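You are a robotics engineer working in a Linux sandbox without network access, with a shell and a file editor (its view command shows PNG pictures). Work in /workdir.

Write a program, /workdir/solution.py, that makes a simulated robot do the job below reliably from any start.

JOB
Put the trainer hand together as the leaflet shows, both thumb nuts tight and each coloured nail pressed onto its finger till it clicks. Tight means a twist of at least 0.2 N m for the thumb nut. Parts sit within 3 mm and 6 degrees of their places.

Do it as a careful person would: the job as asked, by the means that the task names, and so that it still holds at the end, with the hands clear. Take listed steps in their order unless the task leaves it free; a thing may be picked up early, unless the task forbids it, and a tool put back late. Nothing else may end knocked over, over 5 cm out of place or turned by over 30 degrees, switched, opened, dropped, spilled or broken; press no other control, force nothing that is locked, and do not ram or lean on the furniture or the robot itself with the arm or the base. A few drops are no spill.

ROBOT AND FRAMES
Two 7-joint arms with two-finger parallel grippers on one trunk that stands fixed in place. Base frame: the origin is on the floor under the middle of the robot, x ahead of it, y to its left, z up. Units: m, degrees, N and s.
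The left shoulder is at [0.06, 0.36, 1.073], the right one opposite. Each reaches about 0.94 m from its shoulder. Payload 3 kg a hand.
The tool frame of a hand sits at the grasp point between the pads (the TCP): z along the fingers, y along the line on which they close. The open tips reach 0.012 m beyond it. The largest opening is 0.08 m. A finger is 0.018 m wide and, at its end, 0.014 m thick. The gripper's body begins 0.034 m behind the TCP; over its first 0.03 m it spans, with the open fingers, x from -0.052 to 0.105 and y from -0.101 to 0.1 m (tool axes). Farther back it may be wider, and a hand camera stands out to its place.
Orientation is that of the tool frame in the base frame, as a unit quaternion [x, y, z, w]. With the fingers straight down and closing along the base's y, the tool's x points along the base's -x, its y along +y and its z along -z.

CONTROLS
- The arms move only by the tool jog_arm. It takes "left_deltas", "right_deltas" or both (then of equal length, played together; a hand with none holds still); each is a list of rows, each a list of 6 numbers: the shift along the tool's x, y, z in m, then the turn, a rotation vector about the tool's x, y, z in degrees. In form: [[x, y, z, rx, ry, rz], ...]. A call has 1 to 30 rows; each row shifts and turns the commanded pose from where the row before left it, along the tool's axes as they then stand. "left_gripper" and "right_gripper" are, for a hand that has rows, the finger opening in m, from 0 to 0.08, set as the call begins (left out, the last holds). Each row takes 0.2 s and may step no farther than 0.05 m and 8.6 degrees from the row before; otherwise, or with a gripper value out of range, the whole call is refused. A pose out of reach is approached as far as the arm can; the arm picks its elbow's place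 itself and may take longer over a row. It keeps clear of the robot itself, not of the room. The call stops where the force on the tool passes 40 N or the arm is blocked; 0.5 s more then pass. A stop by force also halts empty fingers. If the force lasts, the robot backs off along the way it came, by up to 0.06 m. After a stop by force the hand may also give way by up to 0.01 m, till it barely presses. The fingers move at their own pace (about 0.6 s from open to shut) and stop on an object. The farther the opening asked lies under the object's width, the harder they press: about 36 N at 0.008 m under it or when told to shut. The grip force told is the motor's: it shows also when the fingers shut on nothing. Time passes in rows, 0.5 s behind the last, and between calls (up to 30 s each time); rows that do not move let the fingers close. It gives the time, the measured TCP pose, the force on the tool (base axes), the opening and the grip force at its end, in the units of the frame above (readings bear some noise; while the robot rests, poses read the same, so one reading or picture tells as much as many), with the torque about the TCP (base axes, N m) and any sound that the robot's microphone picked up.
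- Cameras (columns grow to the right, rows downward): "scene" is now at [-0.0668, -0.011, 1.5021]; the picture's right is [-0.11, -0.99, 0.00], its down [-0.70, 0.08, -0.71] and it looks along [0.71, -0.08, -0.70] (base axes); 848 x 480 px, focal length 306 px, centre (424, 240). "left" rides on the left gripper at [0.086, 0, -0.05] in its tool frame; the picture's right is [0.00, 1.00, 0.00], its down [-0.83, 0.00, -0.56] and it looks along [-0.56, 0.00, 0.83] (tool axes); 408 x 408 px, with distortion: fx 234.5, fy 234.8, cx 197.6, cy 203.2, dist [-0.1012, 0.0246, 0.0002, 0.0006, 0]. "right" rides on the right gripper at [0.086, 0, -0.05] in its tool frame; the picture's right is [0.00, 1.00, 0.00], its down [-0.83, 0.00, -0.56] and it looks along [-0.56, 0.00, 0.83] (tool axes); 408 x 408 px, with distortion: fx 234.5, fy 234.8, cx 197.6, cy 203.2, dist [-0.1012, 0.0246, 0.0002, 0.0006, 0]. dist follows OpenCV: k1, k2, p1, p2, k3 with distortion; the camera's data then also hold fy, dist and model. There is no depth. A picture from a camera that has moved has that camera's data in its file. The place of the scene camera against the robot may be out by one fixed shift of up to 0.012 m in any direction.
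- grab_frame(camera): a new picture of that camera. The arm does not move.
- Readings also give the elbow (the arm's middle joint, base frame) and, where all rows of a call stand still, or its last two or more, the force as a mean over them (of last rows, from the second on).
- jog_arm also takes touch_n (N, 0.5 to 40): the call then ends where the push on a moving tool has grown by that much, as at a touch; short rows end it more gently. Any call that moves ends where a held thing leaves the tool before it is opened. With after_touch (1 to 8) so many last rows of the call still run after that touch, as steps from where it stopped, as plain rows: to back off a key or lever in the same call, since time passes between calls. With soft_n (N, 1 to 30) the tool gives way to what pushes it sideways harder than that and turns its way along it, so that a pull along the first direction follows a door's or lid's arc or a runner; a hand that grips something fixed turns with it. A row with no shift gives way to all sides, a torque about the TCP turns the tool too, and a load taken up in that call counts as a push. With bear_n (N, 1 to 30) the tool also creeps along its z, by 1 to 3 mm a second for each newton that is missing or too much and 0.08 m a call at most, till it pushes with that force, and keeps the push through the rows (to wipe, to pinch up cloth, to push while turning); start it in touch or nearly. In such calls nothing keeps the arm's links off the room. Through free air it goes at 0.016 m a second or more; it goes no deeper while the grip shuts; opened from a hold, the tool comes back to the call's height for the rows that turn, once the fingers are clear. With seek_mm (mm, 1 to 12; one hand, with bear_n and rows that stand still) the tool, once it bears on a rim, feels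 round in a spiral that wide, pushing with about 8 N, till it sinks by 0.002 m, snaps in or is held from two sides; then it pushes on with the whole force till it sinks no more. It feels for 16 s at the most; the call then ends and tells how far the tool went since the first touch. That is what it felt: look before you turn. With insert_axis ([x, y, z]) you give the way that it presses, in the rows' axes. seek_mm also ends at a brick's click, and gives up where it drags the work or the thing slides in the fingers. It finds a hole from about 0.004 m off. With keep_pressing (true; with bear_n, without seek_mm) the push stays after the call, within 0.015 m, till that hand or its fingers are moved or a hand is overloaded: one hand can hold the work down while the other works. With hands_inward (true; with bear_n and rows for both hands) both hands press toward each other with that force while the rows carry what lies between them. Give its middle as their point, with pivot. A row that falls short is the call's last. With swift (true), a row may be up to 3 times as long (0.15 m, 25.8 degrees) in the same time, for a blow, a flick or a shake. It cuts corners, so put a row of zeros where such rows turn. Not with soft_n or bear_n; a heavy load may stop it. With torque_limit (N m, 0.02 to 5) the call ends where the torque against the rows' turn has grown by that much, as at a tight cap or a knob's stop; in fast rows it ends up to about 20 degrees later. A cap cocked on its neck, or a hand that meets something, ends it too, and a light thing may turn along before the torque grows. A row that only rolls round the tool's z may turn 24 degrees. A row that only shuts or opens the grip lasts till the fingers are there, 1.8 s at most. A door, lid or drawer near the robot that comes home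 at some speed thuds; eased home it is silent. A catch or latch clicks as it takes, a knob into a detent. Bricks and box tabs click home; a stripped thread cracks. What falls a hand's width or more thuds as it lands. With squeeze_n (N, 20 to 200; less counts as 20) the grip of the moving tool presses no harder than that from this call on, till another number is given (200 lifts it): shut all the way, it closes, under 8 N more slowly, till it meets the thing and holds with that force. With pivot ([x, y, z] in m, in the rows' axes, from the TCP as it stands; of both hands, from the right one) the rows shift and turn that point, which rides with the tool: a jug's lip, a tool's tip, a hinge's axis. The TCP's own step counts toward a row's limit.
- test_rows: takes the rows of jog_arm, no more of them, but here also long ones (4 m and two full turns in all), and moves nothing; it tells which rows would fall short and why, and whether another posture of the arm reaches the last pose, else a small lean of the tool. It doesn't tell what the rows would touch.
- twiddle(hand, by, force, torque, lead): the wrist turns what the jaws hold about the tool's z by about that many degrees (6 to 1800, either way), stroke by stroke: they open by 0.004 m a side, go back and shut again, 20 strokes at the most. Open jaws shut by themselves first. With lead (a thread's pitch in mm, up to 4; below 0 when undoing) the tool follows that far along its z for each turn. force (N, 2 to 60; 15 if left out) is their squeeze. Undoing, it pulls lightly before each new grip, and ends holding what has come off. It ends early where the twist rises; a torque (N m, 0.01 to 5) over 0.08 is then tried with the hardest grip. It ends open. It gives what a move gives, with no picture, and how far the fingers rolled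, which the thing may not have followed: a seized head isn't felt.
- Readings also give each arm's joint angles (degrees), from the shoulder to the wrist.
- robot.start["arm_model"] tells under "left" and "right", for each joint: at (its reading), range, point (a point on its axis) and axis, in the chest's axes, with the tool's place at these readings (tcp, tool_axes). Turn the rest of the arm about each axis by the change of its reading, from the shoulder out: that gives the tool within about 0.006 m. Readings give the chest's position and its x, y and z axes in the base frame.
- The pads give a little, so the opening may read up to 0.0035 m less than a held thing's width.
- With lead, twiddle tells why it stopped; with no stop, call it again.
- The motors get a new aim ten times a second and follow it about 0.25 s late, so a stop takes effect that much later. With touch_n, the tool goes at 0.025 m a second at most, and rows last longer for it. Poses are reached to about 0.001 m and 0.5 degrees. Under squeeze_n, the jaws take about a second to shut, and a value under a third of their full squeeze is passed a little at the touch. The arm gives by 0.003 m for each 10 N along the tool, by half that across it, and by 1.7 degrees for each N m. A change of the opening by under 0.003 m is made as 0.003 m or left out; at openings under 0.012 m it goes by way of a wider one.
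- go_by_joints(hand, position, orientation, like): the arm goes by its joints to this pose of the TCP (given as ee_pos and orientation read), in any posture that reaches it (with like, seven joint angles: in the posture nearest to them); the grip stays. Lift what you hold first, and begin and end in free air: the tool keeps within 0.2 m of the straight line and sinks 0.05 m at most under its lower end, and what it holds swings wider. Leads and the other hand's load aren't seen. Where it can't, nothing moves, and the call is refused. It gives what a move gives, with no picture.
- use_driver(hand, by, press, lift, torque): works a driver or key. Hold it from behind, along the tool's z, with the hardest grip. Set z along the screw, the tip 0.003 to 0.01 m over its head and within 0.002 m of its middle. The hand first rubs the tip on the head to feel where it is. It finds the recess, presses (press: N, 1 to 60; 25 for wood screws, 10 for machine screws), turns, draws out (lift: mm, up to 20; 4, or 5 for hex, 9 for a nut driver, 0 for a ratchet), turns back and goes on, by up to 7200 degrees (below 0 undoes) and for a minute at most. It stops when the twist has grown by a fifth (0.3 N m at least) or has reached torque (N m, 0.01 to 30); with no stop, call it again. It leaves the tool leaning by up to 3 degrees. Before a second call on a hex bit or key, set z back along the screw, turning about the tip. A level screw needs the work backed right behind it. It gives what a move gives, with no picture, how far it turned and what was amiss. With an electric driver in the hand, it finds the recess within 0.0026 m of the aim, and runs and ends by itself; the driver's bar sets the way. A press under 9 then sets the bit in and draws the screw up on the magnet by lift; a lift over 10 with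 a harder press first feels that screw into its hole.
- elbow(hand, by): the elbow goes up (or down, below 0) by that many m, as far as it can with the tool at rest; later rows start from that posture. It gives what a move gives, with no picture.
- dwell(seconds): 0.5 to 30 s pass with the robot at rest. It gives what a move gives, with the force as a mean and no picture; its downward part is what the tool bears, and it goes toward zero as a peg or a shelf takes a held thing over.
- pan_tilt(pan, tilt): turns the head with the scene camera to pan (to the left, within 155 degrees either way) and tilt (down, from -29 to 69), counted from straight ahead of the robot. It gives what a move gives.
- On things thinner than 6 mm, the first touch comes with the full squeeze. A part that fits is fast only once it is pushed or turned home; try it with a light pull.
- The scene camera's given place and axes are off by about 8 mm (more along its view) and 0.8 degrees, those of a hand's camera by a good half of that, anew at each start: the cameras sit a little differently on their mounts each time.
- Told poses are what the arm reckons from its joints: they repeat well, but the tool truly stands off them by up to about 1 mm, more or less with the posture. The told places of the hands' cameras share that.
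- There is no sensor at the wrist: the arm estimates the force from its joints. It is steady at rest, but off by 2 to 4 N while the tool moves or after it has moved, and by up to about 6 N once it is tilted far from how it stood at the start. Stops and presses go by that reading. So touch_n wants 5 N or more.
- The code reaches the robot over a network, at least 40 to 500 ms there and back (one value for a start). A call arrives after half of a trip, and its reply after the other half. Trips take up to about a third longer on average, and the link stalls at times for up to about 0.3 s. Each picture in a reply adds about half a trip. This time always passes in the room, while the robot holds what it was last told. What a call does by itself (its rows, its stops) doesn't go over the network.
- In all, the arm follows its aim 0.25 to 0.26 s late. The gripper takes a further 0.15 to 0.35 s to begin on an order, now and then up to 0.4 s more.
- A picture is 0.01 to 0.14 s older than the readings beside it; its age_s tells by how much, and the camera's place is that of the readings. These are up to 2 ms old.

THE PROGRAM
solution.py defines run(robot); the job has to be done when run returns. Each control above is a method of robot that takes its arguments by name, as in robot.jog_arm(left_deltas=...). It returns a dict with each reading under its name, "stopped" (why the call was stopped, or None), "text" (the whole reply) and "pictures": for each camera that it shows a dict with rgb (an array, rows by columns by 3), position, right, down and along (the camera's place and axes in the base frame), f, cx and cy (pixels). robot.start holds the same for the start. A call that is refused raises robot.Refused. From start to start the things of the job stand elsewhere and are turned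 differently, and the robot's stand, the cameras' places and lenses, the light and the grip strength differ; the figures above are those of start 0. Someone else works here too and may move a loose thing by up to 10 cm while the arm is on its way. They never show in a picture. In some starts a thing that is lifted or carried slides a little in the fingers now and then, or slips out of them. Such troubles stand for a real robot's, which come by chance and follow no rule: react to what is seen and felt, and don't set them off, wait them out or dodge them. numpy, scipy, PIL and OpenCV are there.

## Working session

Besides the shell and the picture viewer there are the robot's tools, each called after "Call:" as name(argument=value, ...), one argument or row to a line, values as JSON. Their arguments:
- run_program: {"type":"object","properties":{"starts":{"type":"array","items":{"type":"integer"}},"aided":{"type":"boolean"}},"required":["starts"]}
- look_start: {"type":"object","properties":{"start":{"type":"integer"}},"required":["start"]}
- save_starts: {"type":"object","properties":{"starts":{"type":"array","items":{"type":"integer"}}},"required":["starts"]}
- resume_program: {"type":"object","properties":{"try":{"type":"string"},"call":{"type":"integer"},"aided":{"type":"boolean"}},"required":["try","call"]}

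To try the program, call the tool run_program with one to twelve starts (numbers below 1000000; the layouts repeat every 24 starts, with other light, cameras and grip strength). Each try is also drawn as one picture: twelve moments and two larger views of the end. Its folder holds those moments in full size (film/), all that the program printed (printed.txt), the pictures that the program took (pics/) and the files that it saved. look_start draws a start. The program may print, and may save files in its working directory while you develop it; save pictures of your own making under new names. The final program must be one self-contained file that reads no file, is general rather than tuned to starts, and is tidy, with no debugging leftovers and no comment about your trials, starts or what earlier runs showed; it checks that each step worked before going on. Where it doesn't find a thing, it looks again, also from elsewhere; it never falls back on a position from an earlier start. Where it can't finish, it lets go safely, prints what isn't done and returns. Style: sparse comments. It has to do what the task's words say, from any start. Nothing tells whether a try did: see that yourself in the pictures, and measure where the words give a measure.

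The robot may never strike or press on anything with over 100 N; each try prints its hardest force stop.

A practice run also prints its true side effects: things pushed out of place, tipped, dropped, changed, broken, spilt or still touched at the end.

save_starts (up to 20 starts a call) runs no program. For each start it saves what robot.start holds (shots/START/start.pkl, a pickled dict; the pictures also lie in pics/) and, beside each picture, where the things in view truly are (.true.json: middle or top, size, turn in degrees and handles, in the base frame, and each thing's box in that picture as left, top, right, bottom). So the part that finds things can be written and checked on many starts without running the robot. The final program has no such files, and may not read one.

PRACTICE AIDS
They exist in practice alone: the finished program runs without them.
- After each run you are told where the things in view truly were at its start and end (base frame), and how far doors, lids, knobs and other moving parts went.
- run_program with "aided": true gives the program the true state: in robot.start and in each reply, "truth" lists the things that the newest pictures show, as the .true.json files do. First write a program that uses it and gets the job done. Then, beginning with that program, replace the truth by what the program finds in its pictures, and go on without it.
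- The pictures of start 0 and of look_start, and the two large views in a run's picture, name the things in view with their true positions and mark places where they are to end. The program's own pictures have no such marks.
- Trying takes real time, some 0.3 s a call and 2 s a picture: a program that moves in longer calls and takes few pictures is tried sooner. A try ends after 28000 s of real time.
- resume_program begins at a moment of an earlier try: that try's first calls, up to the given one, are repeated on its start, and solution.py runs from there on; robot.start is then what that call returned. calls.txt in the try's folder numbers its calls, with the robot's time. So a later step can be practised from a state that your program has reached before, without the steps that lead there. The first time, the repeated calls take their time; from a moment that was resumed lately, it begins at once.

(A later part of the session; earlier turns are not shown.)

```bash
cd /workdir && cat src/50_plan.py
```

```text
# ---------------------------------------------------------------- room for the gripper

REAR = 0.925
MOST_TILT = 46


def lattice(x0, x1, y0, y1, z0, z1, step):
    """Points all over the faces of a box."""
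    axes = [np.linspace(a, b, int(np.ceil((b - a) / step)) + 1) for a, b in ((x0, x1), (y0, y1), (z0, z1))]
    points = np.stack(np.meshgrid(*axes), -1).reshape(-1, 3)
    return points[((points == (x0, y0, z0)) | (points == (x1, y1, z1))).any(1)] * MM


def both_jaws(points):
    return np.vstack([points, points * (1, -1, 1)]), np.repeat([0.5, -0.5], len(points))


TIPS = both_jaws(np.vstack([lattice(-9, 9, 0, 14, 12.4, 12.4, 3), lattice(-9, 9, 0, 14.5, -5, 8, 4.6)]))
KNUCKLES = both_jaws(np.vstack([lattice(-10, 10, 11, 18 + k, -10 - 1.4 * k, -10 - 1.4 * k, 7) for k in (0, 4, 8)]))
BODY = np.vstack([lattice(-21, 21, -101, 101, -34, -34, 8), lattice(-32, 32, -101, 101, -90, -44, 12),
                  lattice(-52, -30, -20, 20, -82, -43, 11), lattice(72, 110, -16, 16, -85, -47, 10),
                  lattice(-55, 75, -55, 55, -260, -100, 45)])


@functools.lru_cache(maxsize=200)
def top_view(shape, placed):
    """The first cell of a placed shape and the heights of its top from there on."""
    T = np.frombuffer(placed).reshape(4, 4)
    cells = (put(T, shape.corners)[:, :2] - Relief.ORIGIN) / MM
    first = np.floor(cells.min(0)).astype(int)
    heights = np.zeros(np.ceil(cells.max(0)).astype(int) - first + 1, np.float32)
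    for solid in shape.solids:
        cells = (put(T, solid.corners)[:, :2] - Relief.ORIGIN) / MM - first
        window = tuple(slice(int(a), int(b) + 1) for a, b in zip(cells.min(0), cells.max(0)))
        xy = (np.mgrid[window].reshape(2, -1).T + first) * MM + Relief.ORIGIN
        enter, leave = solid.pierce(put(inv(T), np.c_[xy, np.full(len(xy), 2.0)]), -T[2, :3])
        heights[window] = np.maximum(heights[window], np.where(enter < leave, 2.0 - enter, 0).reshape(heights[window].shape))
    return first, heights


class Relief:
    """Heights on a millimetre grid. The back of the table, behind the kit, counts as taken."""

    ORIGIN, SIZE = np.array([0.35, -0.8]), (800, 1600)

    def __init__(self, things):
        x, y = (start + np.arange(n) * MM for start, n in zip(self.ORIGIN, self.SIZE))
        H = np.full(self.SIZE, TABLE, np.float32)
        for shape, T in things:
            (i, j), heights = top_view(shape, T.tobytes())
            window = H[max(i, 0):i + len(heights), max(j, 0):j + heights.shape[1]]
            if window.shape == heights.shape:
                np.maximum(window, heights, out=window)
        last = ndimage.maximum_filter1d(np.where(H > TABLE + MM, x[:, None], 0).max(0), 121)
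        wedge = TABLE + np.minimum(1.6 * (x[:, None] - np.maximum(REAR, last + 0.02)), 0.33)
        H = np.maximum(H, wedge.astype(np.float32))
        self.layers = {m: cv2.dilate(H, cv2.getStructuringElement(cv2.MORPH_ELLIPSE, (2 * m + 1,) * 2)) for m in (1, 3, 6)}
        self.layers[0] = H

    def under(self, points, margin=0):
        cells = np.clip(np.rint((points[..., :2] - self.ORIGIN) / MM).astype(np.int32), 0, np.array(self.SIZE) - 1)
        return self.layers[margin][cells[..., 0], cells[..., 1]]

    def room(self, poses, points, margin, sides=0, gaps=0):
        """How far each pose could sink before one of these points touches."""
        least = np.empty(len(poses))
        gaps = np.broadcast_to(gaps, len(poses))
        for k in range(0, len(poses), 500):
            T = poses[k:k + 500]
            spread = (gaps[k:k + 500, None] * sides)[..., None] * T[:, None, :3, 1]
            world = points @ T[:, :3, :3].transpose(0, 2, 1) + T[:, None, :3, 3] + spread
            least[k:k + 500] = (world[..., 2] - self.under(world, margin)).min(1)
        return least

    def jaw_room(self, poses, gaps, margin=1):
        return np.minimum(self.room(poses, TIPS[0], margin, TIPS[1], gaps),
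                          self.room(poses, KNUCKLES[0], max(margin, 3), KNUCKLES[1], gaps) - MM)

    def tool_room(self, poses, gaps, margin=1):
        return np.minimum(self.jaw_room(poses, gaps, margin), self.room(poses, BODY, 6) - 2 * MM)

    def jaw_play(self, poses, widths, plays):
        """The widest play that the jaws have around a part, the room under the tool, and a cost for both."""
        room = self.jaw_room(poses, widths + plays[0] * MM)
        free = np.flatnonzero(room > 0.3 * MM)
        room[free] = np.minimum(room[free], self.room(poses[free], BODY, 6) - 2 * MM)
        play, free = np.full(len(poses), float(plays[0])), np.flatnonzero(room > 0.3 * MM)
        cost = np.where(room > 0.3 * MM, 0.9 * np.maximum(2.5 - room / MM, 0) + 1.2 * len(plays), np.inf)
        for wider, margin in [(p, 1) for p in plays[1:]] + [(plays[-1], 3)]:
            free = free[self.jaw_room(poses[free], widths[free] + wider * MM, margin) > np.minimum(room[free], 2 * MM) - 0.2 * MM]
            play[free] = wider
            cost[free] -= 1.2
        return play * MM, room, cost


# ---------------------------------------------------------------- grips

SINKS = {12: 3, 11.5: 2.2, 11: 1.5, 10: 0.8, 8.5: 0.3, 7: 0, 5: 0}


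@functools.lru_cache(maxsize=None)
def grips(shape):
    """Every way to pinch a shape: the tool's poses in its frame, the widths, the costs, and which hold it square."""
    pitches = np.array([turn(Y, pitch) for pitch in np.arange(0, 360, 7.5)])[:, None]
    poses, rows = [], []
    for (k, (*point, closing, width, cost)), sign, roll in itertools.product(
            enumerate(shape.pinches + shape.rough), (1, -1), (0, 8, -8, 16, -16)):
        ahead, skew = X if closing[2] else -Z, abs(np.sin(np.radians(roll))) * width / 2
        frame = pose(np.array(point) * MM, np.c_[np.cross(sign * closing, ahead), sign * closing, ahead])
        sinks = np.array([turn(X, roll) @ pose((0, 0, (skew - sink) * MM)) for sink in SINKS])
        poses.append((frame @ pitches @ sinks).reshape(-1, 4, 4))
        square = k < len(shape.pinches) and (roll == 0 or shape in NAILS.values())
        rows += [((width + 0.05 * abs(roll)) * MM, cost + 0.35 * abs(roll) + c, square) for c in SINKS.values()] * len(pitches)
    G, (widths, costs, square) = np.vstack(poses), np.array(rows).T
    return G, widths, costs, square > 0


def fouls(shape, G, gap):
    """Whether the gripper at G would run into the part that it is to take."""
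    points = put(G, np.vstack([BODY, TIPS[0] + np.outer(TIPS[1], Y) * gap]))
    low, high = shape.corners.min(0) - 0.005, shape.corners.max(0) + 0.005
    near = np.flatnonzero(((points > low) & (points < high)).all(1))
    return (near < len(BODY)).any() or any((points[near] @ solid.normals.T < solid.offsets).all(1).any() for solid in shape.pieces)


def lean(T):
    return np.degrees(np.arccos(np.clip(-T[..., 2, 2], -1, 1)))


def leaned(arm, target, degrees, yaw):
    """A downward rotation whose top leans toward the arm's shoulder."""
    return turn(unit(np.cross(Z, arm.shoulder - target)), degrees) @ turn(Z, yaw) @ DOWN


def strain(arm, T, per_degree=0.05):
    """A cost for leaning the tool, twisting the wrist and stretching the arm."""
    stretch, _, twist = arm.stance(T)
    cost = per_degree * lean(T) + np.maximum(lean(T) - 25, 0) / 6 + np.maximum(stretch - 0.69, 0) / 0.008
    cost += twist / 150 + np.maximum(twist - 120, 0) / 15
    return np.where(arm.reaches(T, 0.002) & (lean(T) < MOST_TILT), cost, np.inf)


@dataclass
class Hold:
    """A grip on a part. G is the tool's pose in the part's frame, start its pose in the room as the jaws shut."""
    arm: Arm
    part: Part
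    G: np.ndarray
    width: float
    cost: float
    square: bool = True
    start: np.ndarray = None
    opening: float = 0.0
    room: float = 0.0


@dataclass
class Release:
    """Where a held part is let go (seen from its seat, if it goes there), and how much wider than it the jaws open."""
    goal: np.ndarray
    play: float
    cost: float


def holds(arm, part, relief):
    """The ways in which an arm can take a part from where it lies, best first."""
    G, widths, costs, square = grips(part.shape)
    T = part.T @ G
    costs = costs + strain(arm, T)
    G, T, widths, costs, square = (column[np.isfinite(costs)] for column in (G, T, widths, costs, square))
    for tried in part.tried:
        costs += 2.5 * (np.abs(G - tried)[:, :3, :3].max((1, 2)) < 0.1) * (np.abs(G - tried)[:, :3, 3].max(1) < 0.004)
    play, room, tight = relief.jaw_play(T, widths, (4, 7, 12))
    return [Hold(arm, part, G[i], widths[i], costs[i] + tight[i], square[i], T[i], widths[i] + play[i], room[i])
            for i in np.argsort(costs + tight)[:min(1500, np.isfinite(tight).sum())] if not fouls(part.shape, G[i], widths[i] + 0.002)]


def ways_in(part):
    """Poses, in the frame of its seat, from which a part drops into place, with costs."""
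    if part.is_finger:
        return [(flat(0, 0, lift) @ turn(Y, -tip_up), cost) for lift, tip_up, cost in ((2, 3, 0), (3.5, 8, 1), (5, 12, 4))]
    if part.is_nail:
        return [(ALONE, 0)]
    lifts = [THREAD] if part.shape is NUT else [0.5, 4, 8, 12, 16, 20]
    return [(flat(0, 0, lift, spin), 0.4 * (lift - lifts[0])) for spin in part.shape.spins for lift in lifts]


def best_release(options, base, relief):
    """Of several holds on one part, the one that best puts it in its place, and how."""
    options = [hold for hold in options if hold.square]
    if not options:
        return None
    arm, part, G = options[0].arm, options[0].part, np.array([hold.G for hold in options])[:, None]
    ways, costs = (np.array(column) for column in zip(*ways_in(part)))
    T = base @ part.seat @ ways @ G
    total = np.array([hold.cost for hold in options])[:, None] + costs
    total += strain(arm, T, 0.3 if part.is_nail or part.shape is NUT else 0.05)
    if part.is_nail:
        total[lean(T) > 17] = np.inf
    if part.is_finger:
        total += 1.5 * (G[..., 0, 0] > 0)  # the camera would not see the eye
    able, play = np.isfinite(total), np.zeros(total.shape)
    widths = np.array([hold.width for hold in options])[np.nonzero(able)[0]]
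    play[able], _, tight = relief.jaw_play(T[able], widths, (3, 6))
    total[able] += tight
    i, k = np.unravel_index(total.argmin(), total.shape)
    return (options[i], Release(ways[k], play[i, k], total[i, k])) if np.isfinite(total[i, k]) else None


# ---------------------------------------------------------------- putting a part down for a new grip

def flat_places(scene, relief, shape, margin=8):
    """Level poses of a part on flat ground that is free for some mm around."""
    low, high = shape.corners.min(0) / MM - margin, shape.corners.max(0) / MM + margin
    feet = lattice(low[0], high[0], low[1], high[1], 0, 0, 9) - shape.centre * (1, 1, 0)
    places = np.array([turn(Z, yaw) for yaw in range(0, 360, 30)])[:, None].repeat(15 * 41, 1)
    places[..., :2, 3] = np.stack(np.meshgrid(np.linspace(0.57, 0.85, 15), np.linspace(-0.5, 0.5, 41)), -1).reshape(-1, 2)
    places = places.reshape(-1, 4, 4)
    world = feet @ places[:, :3, :3].transpose(0, 2, 1) + places[:, None, :3, 3]
    places[:, 2, 3] = relief.under(world).min(1)
    even = (relief.under(world, 6).max(1) < places[:, 2, 3] + MM) & (places[:, 2, 3] < TABLE + 0.016)
    inside = (world[..., 0] > np.polyval(scene.edge, world[..., 1]) + 0.012).all(1)
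    return places[even & inside] @ pose(-shape.centre * (1, 1, 0))


def rights_itself(shape):
    """The tilt, in degrees, from which a part still falls upright."""
    return 62 if shape is NUT else 55 if shape in NAILS.values() else 42 if shape in FINGERS.values() else 40


def needs_turning(hold):
    return lean(hold.G) > 120


def put_downs(hold, places, relief, near, upright):
    """Ways to leave a held part, upright or else as it is held, best first, each with the pose it ends in."""
    shape, found = hold.part.shape, []
    axis, angle = unit(tilt_of(hold.G) + 1e-6 * X), lean(hold.G)
    tilts = {max(angle - most, 0) for most in (35, 29, 23, 12, 0)} if upright else {90 * round(angle / 90), angle}
    for tilt in sorted(tilts):
        if upright and tilt > rights_itself(shape):
            continue
        tipped = about(shape.centre, turn(axis, -tilt))
        goals = places @ raised(tipped, MM - put(tipped, shape.corners)[:, 2].min())
        cost = strain(hold.arm, goals @ hold.G) + np.linalg.norm(goals[:, :2, 3] - near[:2], axis=1) / 0.08 + 0.12 * tilt * upright
        order = np.argsort(cost)[:min(500, np.isfinite(cost).sum())]
        play = 0.012 if tilt > 40 else 0.006
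        drop = np.maximum(2 - relief.tool_room(goals[order] @ hold.G, hold.width + play, 3) / MM, 0)
        found += [(Release(raised(goals[k], d * MM), play, hold.cost + cost[k] + 0.5 * d), (places if upright else goals)[k])
                  for k, d in zip(order, drop) if d < (6 if tilt > 20 else 10)]
    return sorted(found, key=lambda way: way[0].cost)


def clash(hold, G, width):
    """Whether jaws at G would run into those of a hold."""
    tips = put(inv(hold.G) @ G, TIPS[0] + np.outer(TIPS[1], Y) * (width + 0.004))
    x, y, z = np.abs(tips[:, 0]), np.abs(tips[:, 1]) - hold.width / 2, tips[:, 2]
    return ((x < 0.0108) & (y > -0.002) & (y < 0.02) & (z < 0.0145)).any()


def counter_hold(hold, taker):
    """The best grip from the part's top with which the other arm can take it over, face to face."""
    G, widths, costs, square = grips(hold.part.shape)
    able = square & (G[:, :3, 2] @ hold.G[:3, 2] < -0.95) & (lean(G) < 16)
    G, widths, costs = G[able], widths[able], costs[able]
    twist = taker.stance(giving_pose(hold.arm) @ inv(hold.G) @ G)[2]
    costs = costs + twist / 60 + 0.1 * lean(G)
    for i in np.argsort(costs):
        if twist[i] < 140 and not clash(hold, G[i], widths[i]):
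            return Hold(taker, hold.part, G[i], widths[i], costs[i])
    return None


def giving_pose(arm):
    return flat(655, 7 * arm.sign, 950) @ turn(X, -90 * arm.sign) @ DOWN


# ---------------------------------------------------------------- moving a part with shut jaws

@dataclass
class Nudge:
    """The shut tool sets out from start and moves by shift; the part is then expected at result."""
    arm: Arm
    start: np.ndarray
    shift: np.ndarray
    result: np.ndarray
    cost: float


def is_clear(scene, relief, part, shift):
    """Whether a part can slide that far."""
    points = put(part.T, part.shape.corners)
    way = points + np.linspace(0, 1, 9)[:, None, None] * shift
    room = (points[:, 2] - relief.under(way, 1)).min(1)
    return room.min() > min(room[0], 0) - 0.0015 and (way[-1, :, 0] > np.polyval(scene.edge, way[-1, :, 1]) + 0.012).all()


def wipe(arms, part, shift, result, relief, by_edge=False):
    """The best way to stand the shut jaws, or just their rear edge, on top of a part and draw it along."""
    corners, ahead = put(part.T, part.shape.points), unit(shift)
    top = corners[corners[:, 2] > corners[:, 2].max() - 0.004]
    point = np.r_[(top[:, :2].min(0) + top[:, :2].max(0)) / 2, top[:, 2].max()]
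    best = None
    for arm in arms:
        yaws = heading(ahead) + np.arange(0, 360, 90 if by_edge else 15)
        T = np.array([leaned(arm, point, tilt, yaw) for tilt in range(0, 41, 4) for yaw in yaws])
        tips = TIPS[0] @ T[:, :3, :3].transpose(0, 2, 1)
        lowest = tips[..., 2] < tips[..., 2].min(1, keepdims=True) + MM
        middle = (tips * lowest[..., None]).sum(1) / lowest.sum(1)[:, None]
        rear = np.where(lowest, (tips - middle[:, None]) @ ahead, 0).min(1)
        T[:, :3, 3] = point - middle + by_edge * np.outer(0.0005 - rear, ahead)
        room = np.min([relief.tool_room(pose(t * shift) @ T, 0) for t in (0, 0.5, 1)], 0)
        cost = np.where(room > 0.0015, strain(arm, T, 0.15) + strain(arm, pose(shift) @ T) + np.maximum(5 - room / MM, 0), np.inf)
        if cost.min() < (best.cost if best else np.inf):
            best = Nudge(arm, T[cost.argmin()], shift, result, cost.min())
    return best


def roll_over(scene, arms, part, relief):
    """A nudge that tips a part from its side onto its underside."""
    up = part.T[:3, 2]
    ahead = unit(-up * (1, 1, 0))
    if abs(up[2]) > 0.4 or 90 not in part.shape.rests or not is_clear(scene, relief, part, 0.017 * ahead):
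        return None
    result = pose(0.013 * ahead) @ about(part.centre, turn(np.cross(Z, ahead), 90)) @ part.T
    return wipe(arms, part, 0.014 * ahead, result, relief, by_edge=True)


def draw_clear(scene, arms, part, relief):
    """A nudge that slides a part to where the jaws can get at it."""
    for distance in (0.012, 0.025, 0.05):
        found = []
        for angle in range(0, 360, 45):
            shift = distance * turn(Z, heading(part.T[:3, 0]) + angle)[:3, 0]
            result = pose(shift) @ part.T
            nudge = is_clear(scene, relief, part, shift) and wipe(arms, part, shift, result, relief)
            options = nudge and holds(nudge.arm, part.put_at(result), relief)
            if options:
                found.append((nudge.cost + options[0].cost, nudge))
        if found:
            return min(found, key=lambda pair: pair[0])[1]
    return None


# ---------------------------------------------------------------- where the base has to stand

def base_shift(scene, arms):
    """How to slide the base so that the upright tool reaches its studs and finger tips."""
    shifts = np.stack(np.meshgrid(np.arange(-0.15, 0.03, 0.005), np.arange(-0.1, 0.101, 0.005), [0]), -1).reshape(-1, 3)
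    shifts = np.vstack([np.zeros(3), shifts])
    cost = np.linalg.norm(shifts, axis=1) / 0.04 + 1.5 * shifts.any(1)
    for part in scene.parts:
        T = np.tile(DOWN, (len(shifts), 1, 1))
        T[:, :3, 3] = put(scene.base @ part.seat, part.shape.centre + 0.011 * Z) + shifts
        leans = [np.maximum(arm.stance(T)[0] - 0.696, 0) / 0.0036 for arm in arms]
        bringer = leans[int(part.T is not None and part.centre[1] < 0)]
        if part.shape is NUT:
            cost += 2.5 * np.min(leans, 0) + 0.1 * bringer
        else:
            cost += np.minimum((0.4 if part.is_nail else 0.06) * bringer, 5)
        if part.shape in (CUSHION, PALM, BACK):
            cost += 2 * np.maximum(bringer - 14, 0)
    corners = put(scene.base, BASE.extras[0].corners)
    fixed, loose = (Relief(things).layers[0] > TABLE + MM for things in (scene.boards.items(), scene.loose()))
    distance = ndimage.distance_transform_edt(~loose)

    def swept(margin, *moves):
        ring = (np.vstack([corners + move for move in moves])[:, 1::-1] - Relief.ORIGIN[::-1]) / MM
        mask = cv2.fillConvexPoly(np.zeros(Relief.SIZE, np.uint8), cv2.convexHull(np.rint(ring).astype(np.int32)), 1)
        return cv2.dilate(mask, np.ones((2 * margin + 1,) * 2, np.uint8)) > 0

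    new, best = ~swept(4, 0), (np.inf, np.zeros(3))
    for k in np.argsort(cost):
        moved = corners + shifts[k]
        if cost[k] >= best[0]:
            break
        if k and (moved[:, 0] < np.polyval(scene.edge, moved[:, 1]) + 0.003).any():
            continue
        way = swept(3, 0, shifts[k]) & new
        if not (way & fixed).any():
            crowding = max(24 - distance[swept(0, shifts[k])].min(), 0) / 4
            best = min(best, (cost[k] + crowding + 0.02 * (way & loose).sum(), shifts[k]), key=lambda pair: pair[0])
    return best[1]
```

```bash
cd /workdir && cat src/40_arm.py src/60_moves.py
```

```text
# ---------------------------------------------------------------- arms

DOWN = pose(rot=np.diag([-1.0, 1, -1]))
STILL = [0.0] * 6


class Trouble(Exception):
    """A step went wrong in a way that a new look and a new try may mend."""


class Lost(Exception):
    """A part can't be found or can't be taken."""


def tilt_of(T):
    """The rotation vector that leans a downward tool into T's direction."""
    z = T[..., :3, 2]
    axis = np.cross(-Z, z)
    size = np.linalg.norm(axis, axis=-1, keepdims=True)
    return axis / np.maximum(size, 1e-12) * np.arctan2(size, -z[..., 2:])


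class Arm:
    """at is the measured pose of the tool, aim the commanded one."""

    def __init__(self, robot, side):
        self.robot, self.side = robot, side
        self.sign = 1 if side == 'left' else -1
        chest = pose(robot.start['chest position'], np.transpose(robot.start['chest axes']))
        self.shoulder = put(chest, robot.start['arm_model'][side]['point'][0])
        self.home = flat(500, 450 * self.sign, 980) @ DOWN
        self.eye = Eye(inv(self.told(robot.start)) @ camera_pose(robot.start['pictures'][side]))
        self.clicks = 0
        self.read(robot.start)
        self.aim, self.settled, self.load = self.at, 2, None

    def told(self, reply):
        return pose(reply[self.side + '_ee_pos'], Rotation.from_quat(reply[self.side + '_orientation']).as_matrix())

    def read(self, reply):
        self.at = self.eye.datum @ self.told(reply)
        self.gap, self.force = reply[self.side + '_finger_gap'], np.array(reply[self.side + '_force'])
        self.reply = reply

    def call(self, name, **arguments):
        self.read(getattr(self.robot, name)(**arguments))
        self.clicks += 'snap' in str(self.reply.get('heard'))
        return self.reply['stopped']

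    def resync(self):
        self.aim, self.settled = self.at, 0

    def stance(self, T):
        """How far the arm stretches, the tool's yaw, and how far that is from the middle of the wrist's range."""
        z = T[..., :3, 2]
        wrist = T[..., :3, 3] - 0.207 * z - self.shoulder
        along = (wrist * z).sum(-1)
        stretch = np.hypot(along, np.linalg.norm(wrist - along[..., None] * z, axis=-1) - 0.088)
        middle = heading(wrist) - 45 * self.sign
        x = T[..., :3, 0]
        upright = x + (z - Z) * (x[..., 2:] / np.maximum(1 - z[..., 2:], 1e-6))
        twist = wrap(heading(-upright) - middle)
        return stretch, middle + twist, np.abs(twist)

    def reaches(self, T, spare=0.0):
        stretch, _, twist = self.stance(T)
        return (stretch < 0.706 - spare) & (twist < 150)

    def between(self, A, B, step, degrees=8.0):
        """Poses from A to B that turn the wrist the way round that its range allows."""
        a, b = (np.r_[T[:3, 3], tilt_of(T), self.stance(T)[1]] for T in (A, B))
        angle = np.hypot(b[6] - a[6], np.degrees(np.linalg.norm(b[3:6] - a[3:6])))
        angle *= 1 + 0.4 * max(np.linalg.norm(a[3:6]), np.linalg.norm(b[3:6]))
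        count = max(1, int(np.ceil(max(np.linalg.norm(b[:3] - a[:3]) / step, angle / degrees))))
        return [exp(s[:6]) @ turn(Z, s[6]) @ DOWN for s in np.linspace(a, b, count + 1)[1:]]

    def rows(self, goals, step):
        rows, T = [], self.aim
        for goal in goals:
            if rows:
                rows.append(STILL)
            for P in self.between(T, goal, step):
                d = log(inv(T) @ P)
                rows.append([float(v) for v in np.r_[d[:3], np.degrees(d[3:])]])
                T = P
        return rows

    def jog(self, rows, opening=None, **options):
        if opening is not None:
            options[self.side + '_gripper'] = float(np.clip(opening, 0, 0.08))
        stopped = self.call('jog_arm', **{self.side + '_deltas': rows}, **options)
        for row in rows:
            self.aim = self.aim @ exp(np.r_[row[:3], np.radians(row[3:])])
        if stopped or 'bear_n' in options:
            self.resync()
        if self.load and (self.gap < self.load.width - 0.005 or 'left the tool' in (stopped or '')):
            self.load = None
            raise Trouble('the part slipped out of the grip')
        return stopped

    def go(self, *goals, step=0.045, opening=None, rest=0, **options):
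        """Moves through the goals and rests for some rows; tells why it was stopped, if it was."""
        rows = self.rows(goals, step) + [STILL] * rest
        for first in range(0, len(rows), 30):
            stopped = self.jog(rows[first:first + 30], opening, **options)
            if stopped:
                return stopped
        return None

    def fly(self, *goals, **options):
        """A move that ends in free air, where the measured pose also tells where the commanded one is."""
        slack = 0.006 if self.settled else 0.015
        stopped = self.go(*goals, **options)
        distance, angle = apart(self.aim, self.at)
        if stopped or distance > slack or angle > 4:
            self.resync()
            raise Trouble(f'the {self.side} arm did not get there: {stopped or "it fell short"}')
        self.settled += 1
        self.aim = self.aim @ exp(log(inv(self.aim) @ self.at) / min(self.settled, 8))

    def set_jaws(self, opening):
        return self.jog([STILL], opening)

    def look(self):
        return View(self.eye, self.robot.grab_frame(camera=self.side)['pictures'][self.side], self.gap)

    def facing(self, rotation, target, distance, sideways=0.0):
        """The tool pose of this rotation whose camera sees the target from that distance, clear of the jaws."""
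        lens = self.eye.on_tool @ self.eye.mount
        ray = unit(np.array([np.tan(np.radians(sideways)), -0.1, 1]))
        return pose(target - rotation[:3, :3] @ put(lens, distance * ray), rotation[:3, :3])


# ---------------------------------------------------------------- moving and looking

OVERVIEW = [((0.75, 0.06), 0.36, 0), ((0.78, 0.33), 0.30, 45), ((0.76, 0.30), 0.33, 0), ((0.78, 0.30), 0.30, -60)]
FURTHER = [((0.66, 0.12), 0.25, 60), ((0.84, 0.10), 0.25, -45), ((0.66, 0.42), 0.25, -30), ((0.84, 0.45), 0.25, 30)]


@functools.lru_cache(maxsize=None)
def envelope(shape):
    return lattice(*np.c_[shape.corners.min(0), shape.corners.max(0)].ravel() / MM, 7)


def backed_off(T, distance):
    """A tool pose moved upward within the planes of its pads."""
    return pose(distance * unit(Z - T[2, 1] * T[:3, 1])) @ T


class Workplace:
    """The two arms over the table. gauge is the one whose camera measured the base last."""

    def __init__(self, robot):
        self.arms = [Arm(robot, 'left'), Arm(robot, 'right')]
        self.scene = Scene()
        self.active, self.gauge = self.arms[1], None

    def other(self, arm):
        return self.arms[arm is self.arms[0]]

    def nearest(self, point):
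        return min(self.arms, key=lambda arm: np.linalg.norm(arm.shoulder - point) - 0.04 * (arm is self.active))

    def relief(self, *without):
        return Relief(self.scene.things(*without))

    def travel(self, arm, goal, opening=None, alone=True):
        """Goes to a pose in free air, up and over whatever is in the way."""
        if alone:
            self.park(self.other(arm))
            self.active = arm
        relief, path = self.relief(), np.array([arm.aim] + arm.between(arm.aim, goal, 0.008, 2.5))
        room = np.min([relief.tool_room(path, gap, 6) for gap in np.linspace(arm.gap, arm.gap if opening is None else opening, 3)], 0)
        if arm.load:
            room = np.minimum(room, relief.room(path @ inv(arm.load.G), envelope(arm.load.part.shape), 6))
        lack = np.clip(apart(arm.aim, goal)[0] / 4, 0.008, 0.022) - room
        height = (path[:, 2, 3] + lack).max() if lack.max() > 0 else 0
        step = 0.03 if arm.load else 0.045
        if height > arm.aim[2, 3] + MM:
            arm.fly(raised(arm.aim, height - arm.aim[2, 3]), step=step)
        over = [raised(goal, height - goal[2, 3])] if height > goal[2, 3] + MM else []
        arm.fly(*over, goal, step=step, opening=opening)

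    def park(self, arm):
        if apart(arm.aim, arm.home)[0] > 0.02:
            self.travel(arm, arm.home, alone=False)

    def shoot(self, arm, target, distance, sideways=0, yaw=None):
        """A list of one view of the target, or of none where the arm has no place to look from."""
        relief, yaw = self.relief(), heading(target - arm.shoulder) if yaw is None else yaw
        for far, tilt in sorted(itertools.product((1, 1.2, 1.45, 1.8), (0, 8, 16, 24, 32)), key=lambda p: p[0] + p[1] / 60):
            T = arm.facing(leaned(arm, target, tilt, yaw), target, distance * far, sideways)
            if arm.reaches(T, 0.004) and relief.tool_room(T[None], 0.08, 6)[0] > 0.012:
                self.travel(arm, T, 0.08)
                return [arm.look()]
        return []

    def shoot_pair(self, arm, target, distance, yaw=None):
        first = 16 if put(inv(arm.aim), target)[1] > 0 else -16
        return self.shoot(arm, target, distance, first, yaw) + self.shoot(arm, target, distance, -first, yaw)

    def sweep(self, arm, stations):
        return [view for (x, y), distance, yaw in stations
                for view in self.shoot(arm, np.array([x, y * arm.sign, TABLE + 0.01]), distance, yaw=yaw * arm.sign)]

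    def base_middle(self):
        return put(self.scene.base, np.array([-15, -55, 30]) * MM)

    def track_base(self, views):
        """Refines the base's pose; tells whether it is still about where it was."""
        scene = self.scene
        fit = scene.fit_base(views, sigmas((4, 4, 0.2), (0.03, 0.03, 2)), scene.loose())
        if fit.score < 0.42 or fit.count < 80:
            return False
        scene.base = levelled(fit.T, TABLE)
        self.gauge = next(arm for arm in self.arms if arm.eye is views[0].eye)
        return True

    def check_base(self, arm):
        views = self.shoot_pair(arm, self.base_middle(), 0.18)
        if self.track_base(views):
            return
        for stations in (OVERVIEW[:1], FURTHER[:2]):
            views += self.sweep(arm, stations)
            if self.scene.find_base(views) and self.track_base(self.shoot_pair(arm, self.base_middle(), 0.18)):
                return
        raise Trouble('the base is not to be seen')

    def calibrate(self, views):
        """Finds how the camera sits on its hand, from views of the base all round."""
        fit = Fit([(BASE, ALONE)], self.scene.base, views, sigmas((20, 20, 0.3), (0.1, 0.1, 10)), (14, 10, 7) + CLOSE, mounts=True)
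        if fit.score > 0.45:
            self.scene.base = fit.T
        else:
            views[0].eye.mount = np.eye(4)
        return fit.score > 0.45

    def get_to_know(self, arm):
        """Calibrates an arm's camera; gives the views for that, and those of its half of the table."""
        wide = self.sweep(arm, OVERVIEW[:1])
        arm.eye.white = white_of(wide[0])
        wide[0].refresh()
        for more in ([], FURTHER[:1], FURTHER[1:2]):
            wide += self.sweep(arm, more)
            if self.scene.find_base(wide):
                close = [view for yaw, distance in ((-130, 0.22), (-65, 0.2), (0, 0.17), (55, 0.2))
                         for view in self.shoot(arm, self.base_middle(), distance, yaw=yaw * arm.sign)]
                if self.calibrate(wide[-1:] + close):
                    return wide[-1:] + close, wide + self.sweep(arm, OVERVIEW[1:])
                wide = []
        raise Trouble('the base was not found')

    def feel_table(self, arm):
        """Touches free, flat ground to learn how far off the arm's heights are."""
        places = flat_places(self.scene, self.relief(), PROBE)
        spot = min(places[places[:, 2, 3] < TABLE + MM, :3, 3], key=lambda p: np.hypot(p[0] - 0.68, p[1] - 0.2 * arm.sign))
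        touching = pose(spot + 0.0124 * Z) @ DOWN
        self.travel(arm, raised(touching, 0.012), 0)
        if arm.go(raised(touching, -0.008), step=0.002, touch_n=6):
            shift = pose((0, 0, touching[2, 3] - arm.at[2, 3]))
            if abs(shift[2, 3]) < 0.005:
                arm.eye.datum, arm.aim = shift @ arm.eye.datum, shift @ arm.aim
        arm.fly(raised(arm.aim, 0.04))

    def survey(self):
        scene = self.scene
        rounds = {arm: self.get_to_know(arm) for arm in self.arms}
        views = [view for _, wide in rounds.values() for view in wide]
        for view in views:
            view.refresh()
        scene.edge = front_edge(views)
        if scene.edge is None:
            scene.edge = np.array([0, put(scene.base, BASE.corners)[:, 0].min() - 0.03])
        scene.find_parts(views, scene.parts)
        scene.find_boards(views)
        for arm in self.arms[::-1]:
            self.feel_table(arm)
            self.calibrate(rounds[arm][0])

    def inspect(self, part, arm=None):
        """Measures a part closely where it is thought to be; tells whether it is there."""
        scene, centre, shape = self.scene, part.centre, part.shape
        on_base = np.linalg.norm(centre - put(scene.base @ part.seat, shape.centre)) < 0.012
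        arm = arm or (self.active if on_base else self.nearest(centre))
        views = self.shoot_pair(arm, centre, 0.11 + 0.9 * shape.radius)
        if on_base and views and not self.track_base(views):
            known = scene.base
            self.check_base(arm)
            if apart(known, scene.base)[0] > 0.005:
                part.T = scene.base @ inv(known) @ part.T
                return self.inspect(part, arm)
        expected, part.last, part.T = part.T, centre, None
        if not views:
            return False
        others = scene.around(centre, shape)
        fit = judge(shape, expected, views, others, CLOSE)
        if not on_base or fit.score < 0.6:
            rival = examine(shape, centre, heading(expected[:3, 0]), views, others, (9, 6) + CLOSE[1:])
            rival = examine(shape, put(rival.T, shape.centre), heading(rival.T[:3, 0]), views, others, CLOSE[1:])
            fit = max(fit, rival, key=lambda fit: fit.merit)
        if fit.score < 0.5 or fit.area < 60:
            return False
        owner = part
        for kin in scene.parts:
            if kin.family == part.family and kin.shape is not shape and not kin.mounted and not on_base:
                rival = judge(kin.shape, fit.T @ pose(owner.shape.centre - kin.shape.centre), views, others, CLOSE)
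                if rival.merit > fit.merit + 0.03:
                    owner, fit = kin, rival
        if owner is not part:
            part.T = owner.T
        owner.T = fit.T
        return owner is part

    def locate(self, part):
        """Finds a part: where it was, around there, on the whole table, and from further places."""
        scene = self.scene
        for _ in range(2):
            if part.T is not None and self.inspect(part):
                return
        views = []
        for scope in ('near', OVERVIEW, FURTHER):
            if scope != 'near':
                views += [view for arm in sorted(self.arms, key=lambda arm: arm is not self.active) for view in self.sweep(arm, scope)]
                scene.find_base(views)
                scene.find_boards(views)
                self.gauge = None
            elif part.last is not None:
                views += self.shoot_pair(self.nearest(part.last), np.r_[part.last[:2], TABLE + 0.02], 0.25)
            if views:
                scene.find_parts(views, [p for p in scene.parts if p.T is None and not p.mounted or p is part])
                if part.T is not None and self.inspect(part):
                    return
        raise Lost(f'the {part.name} is nowhere to be seen')
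```

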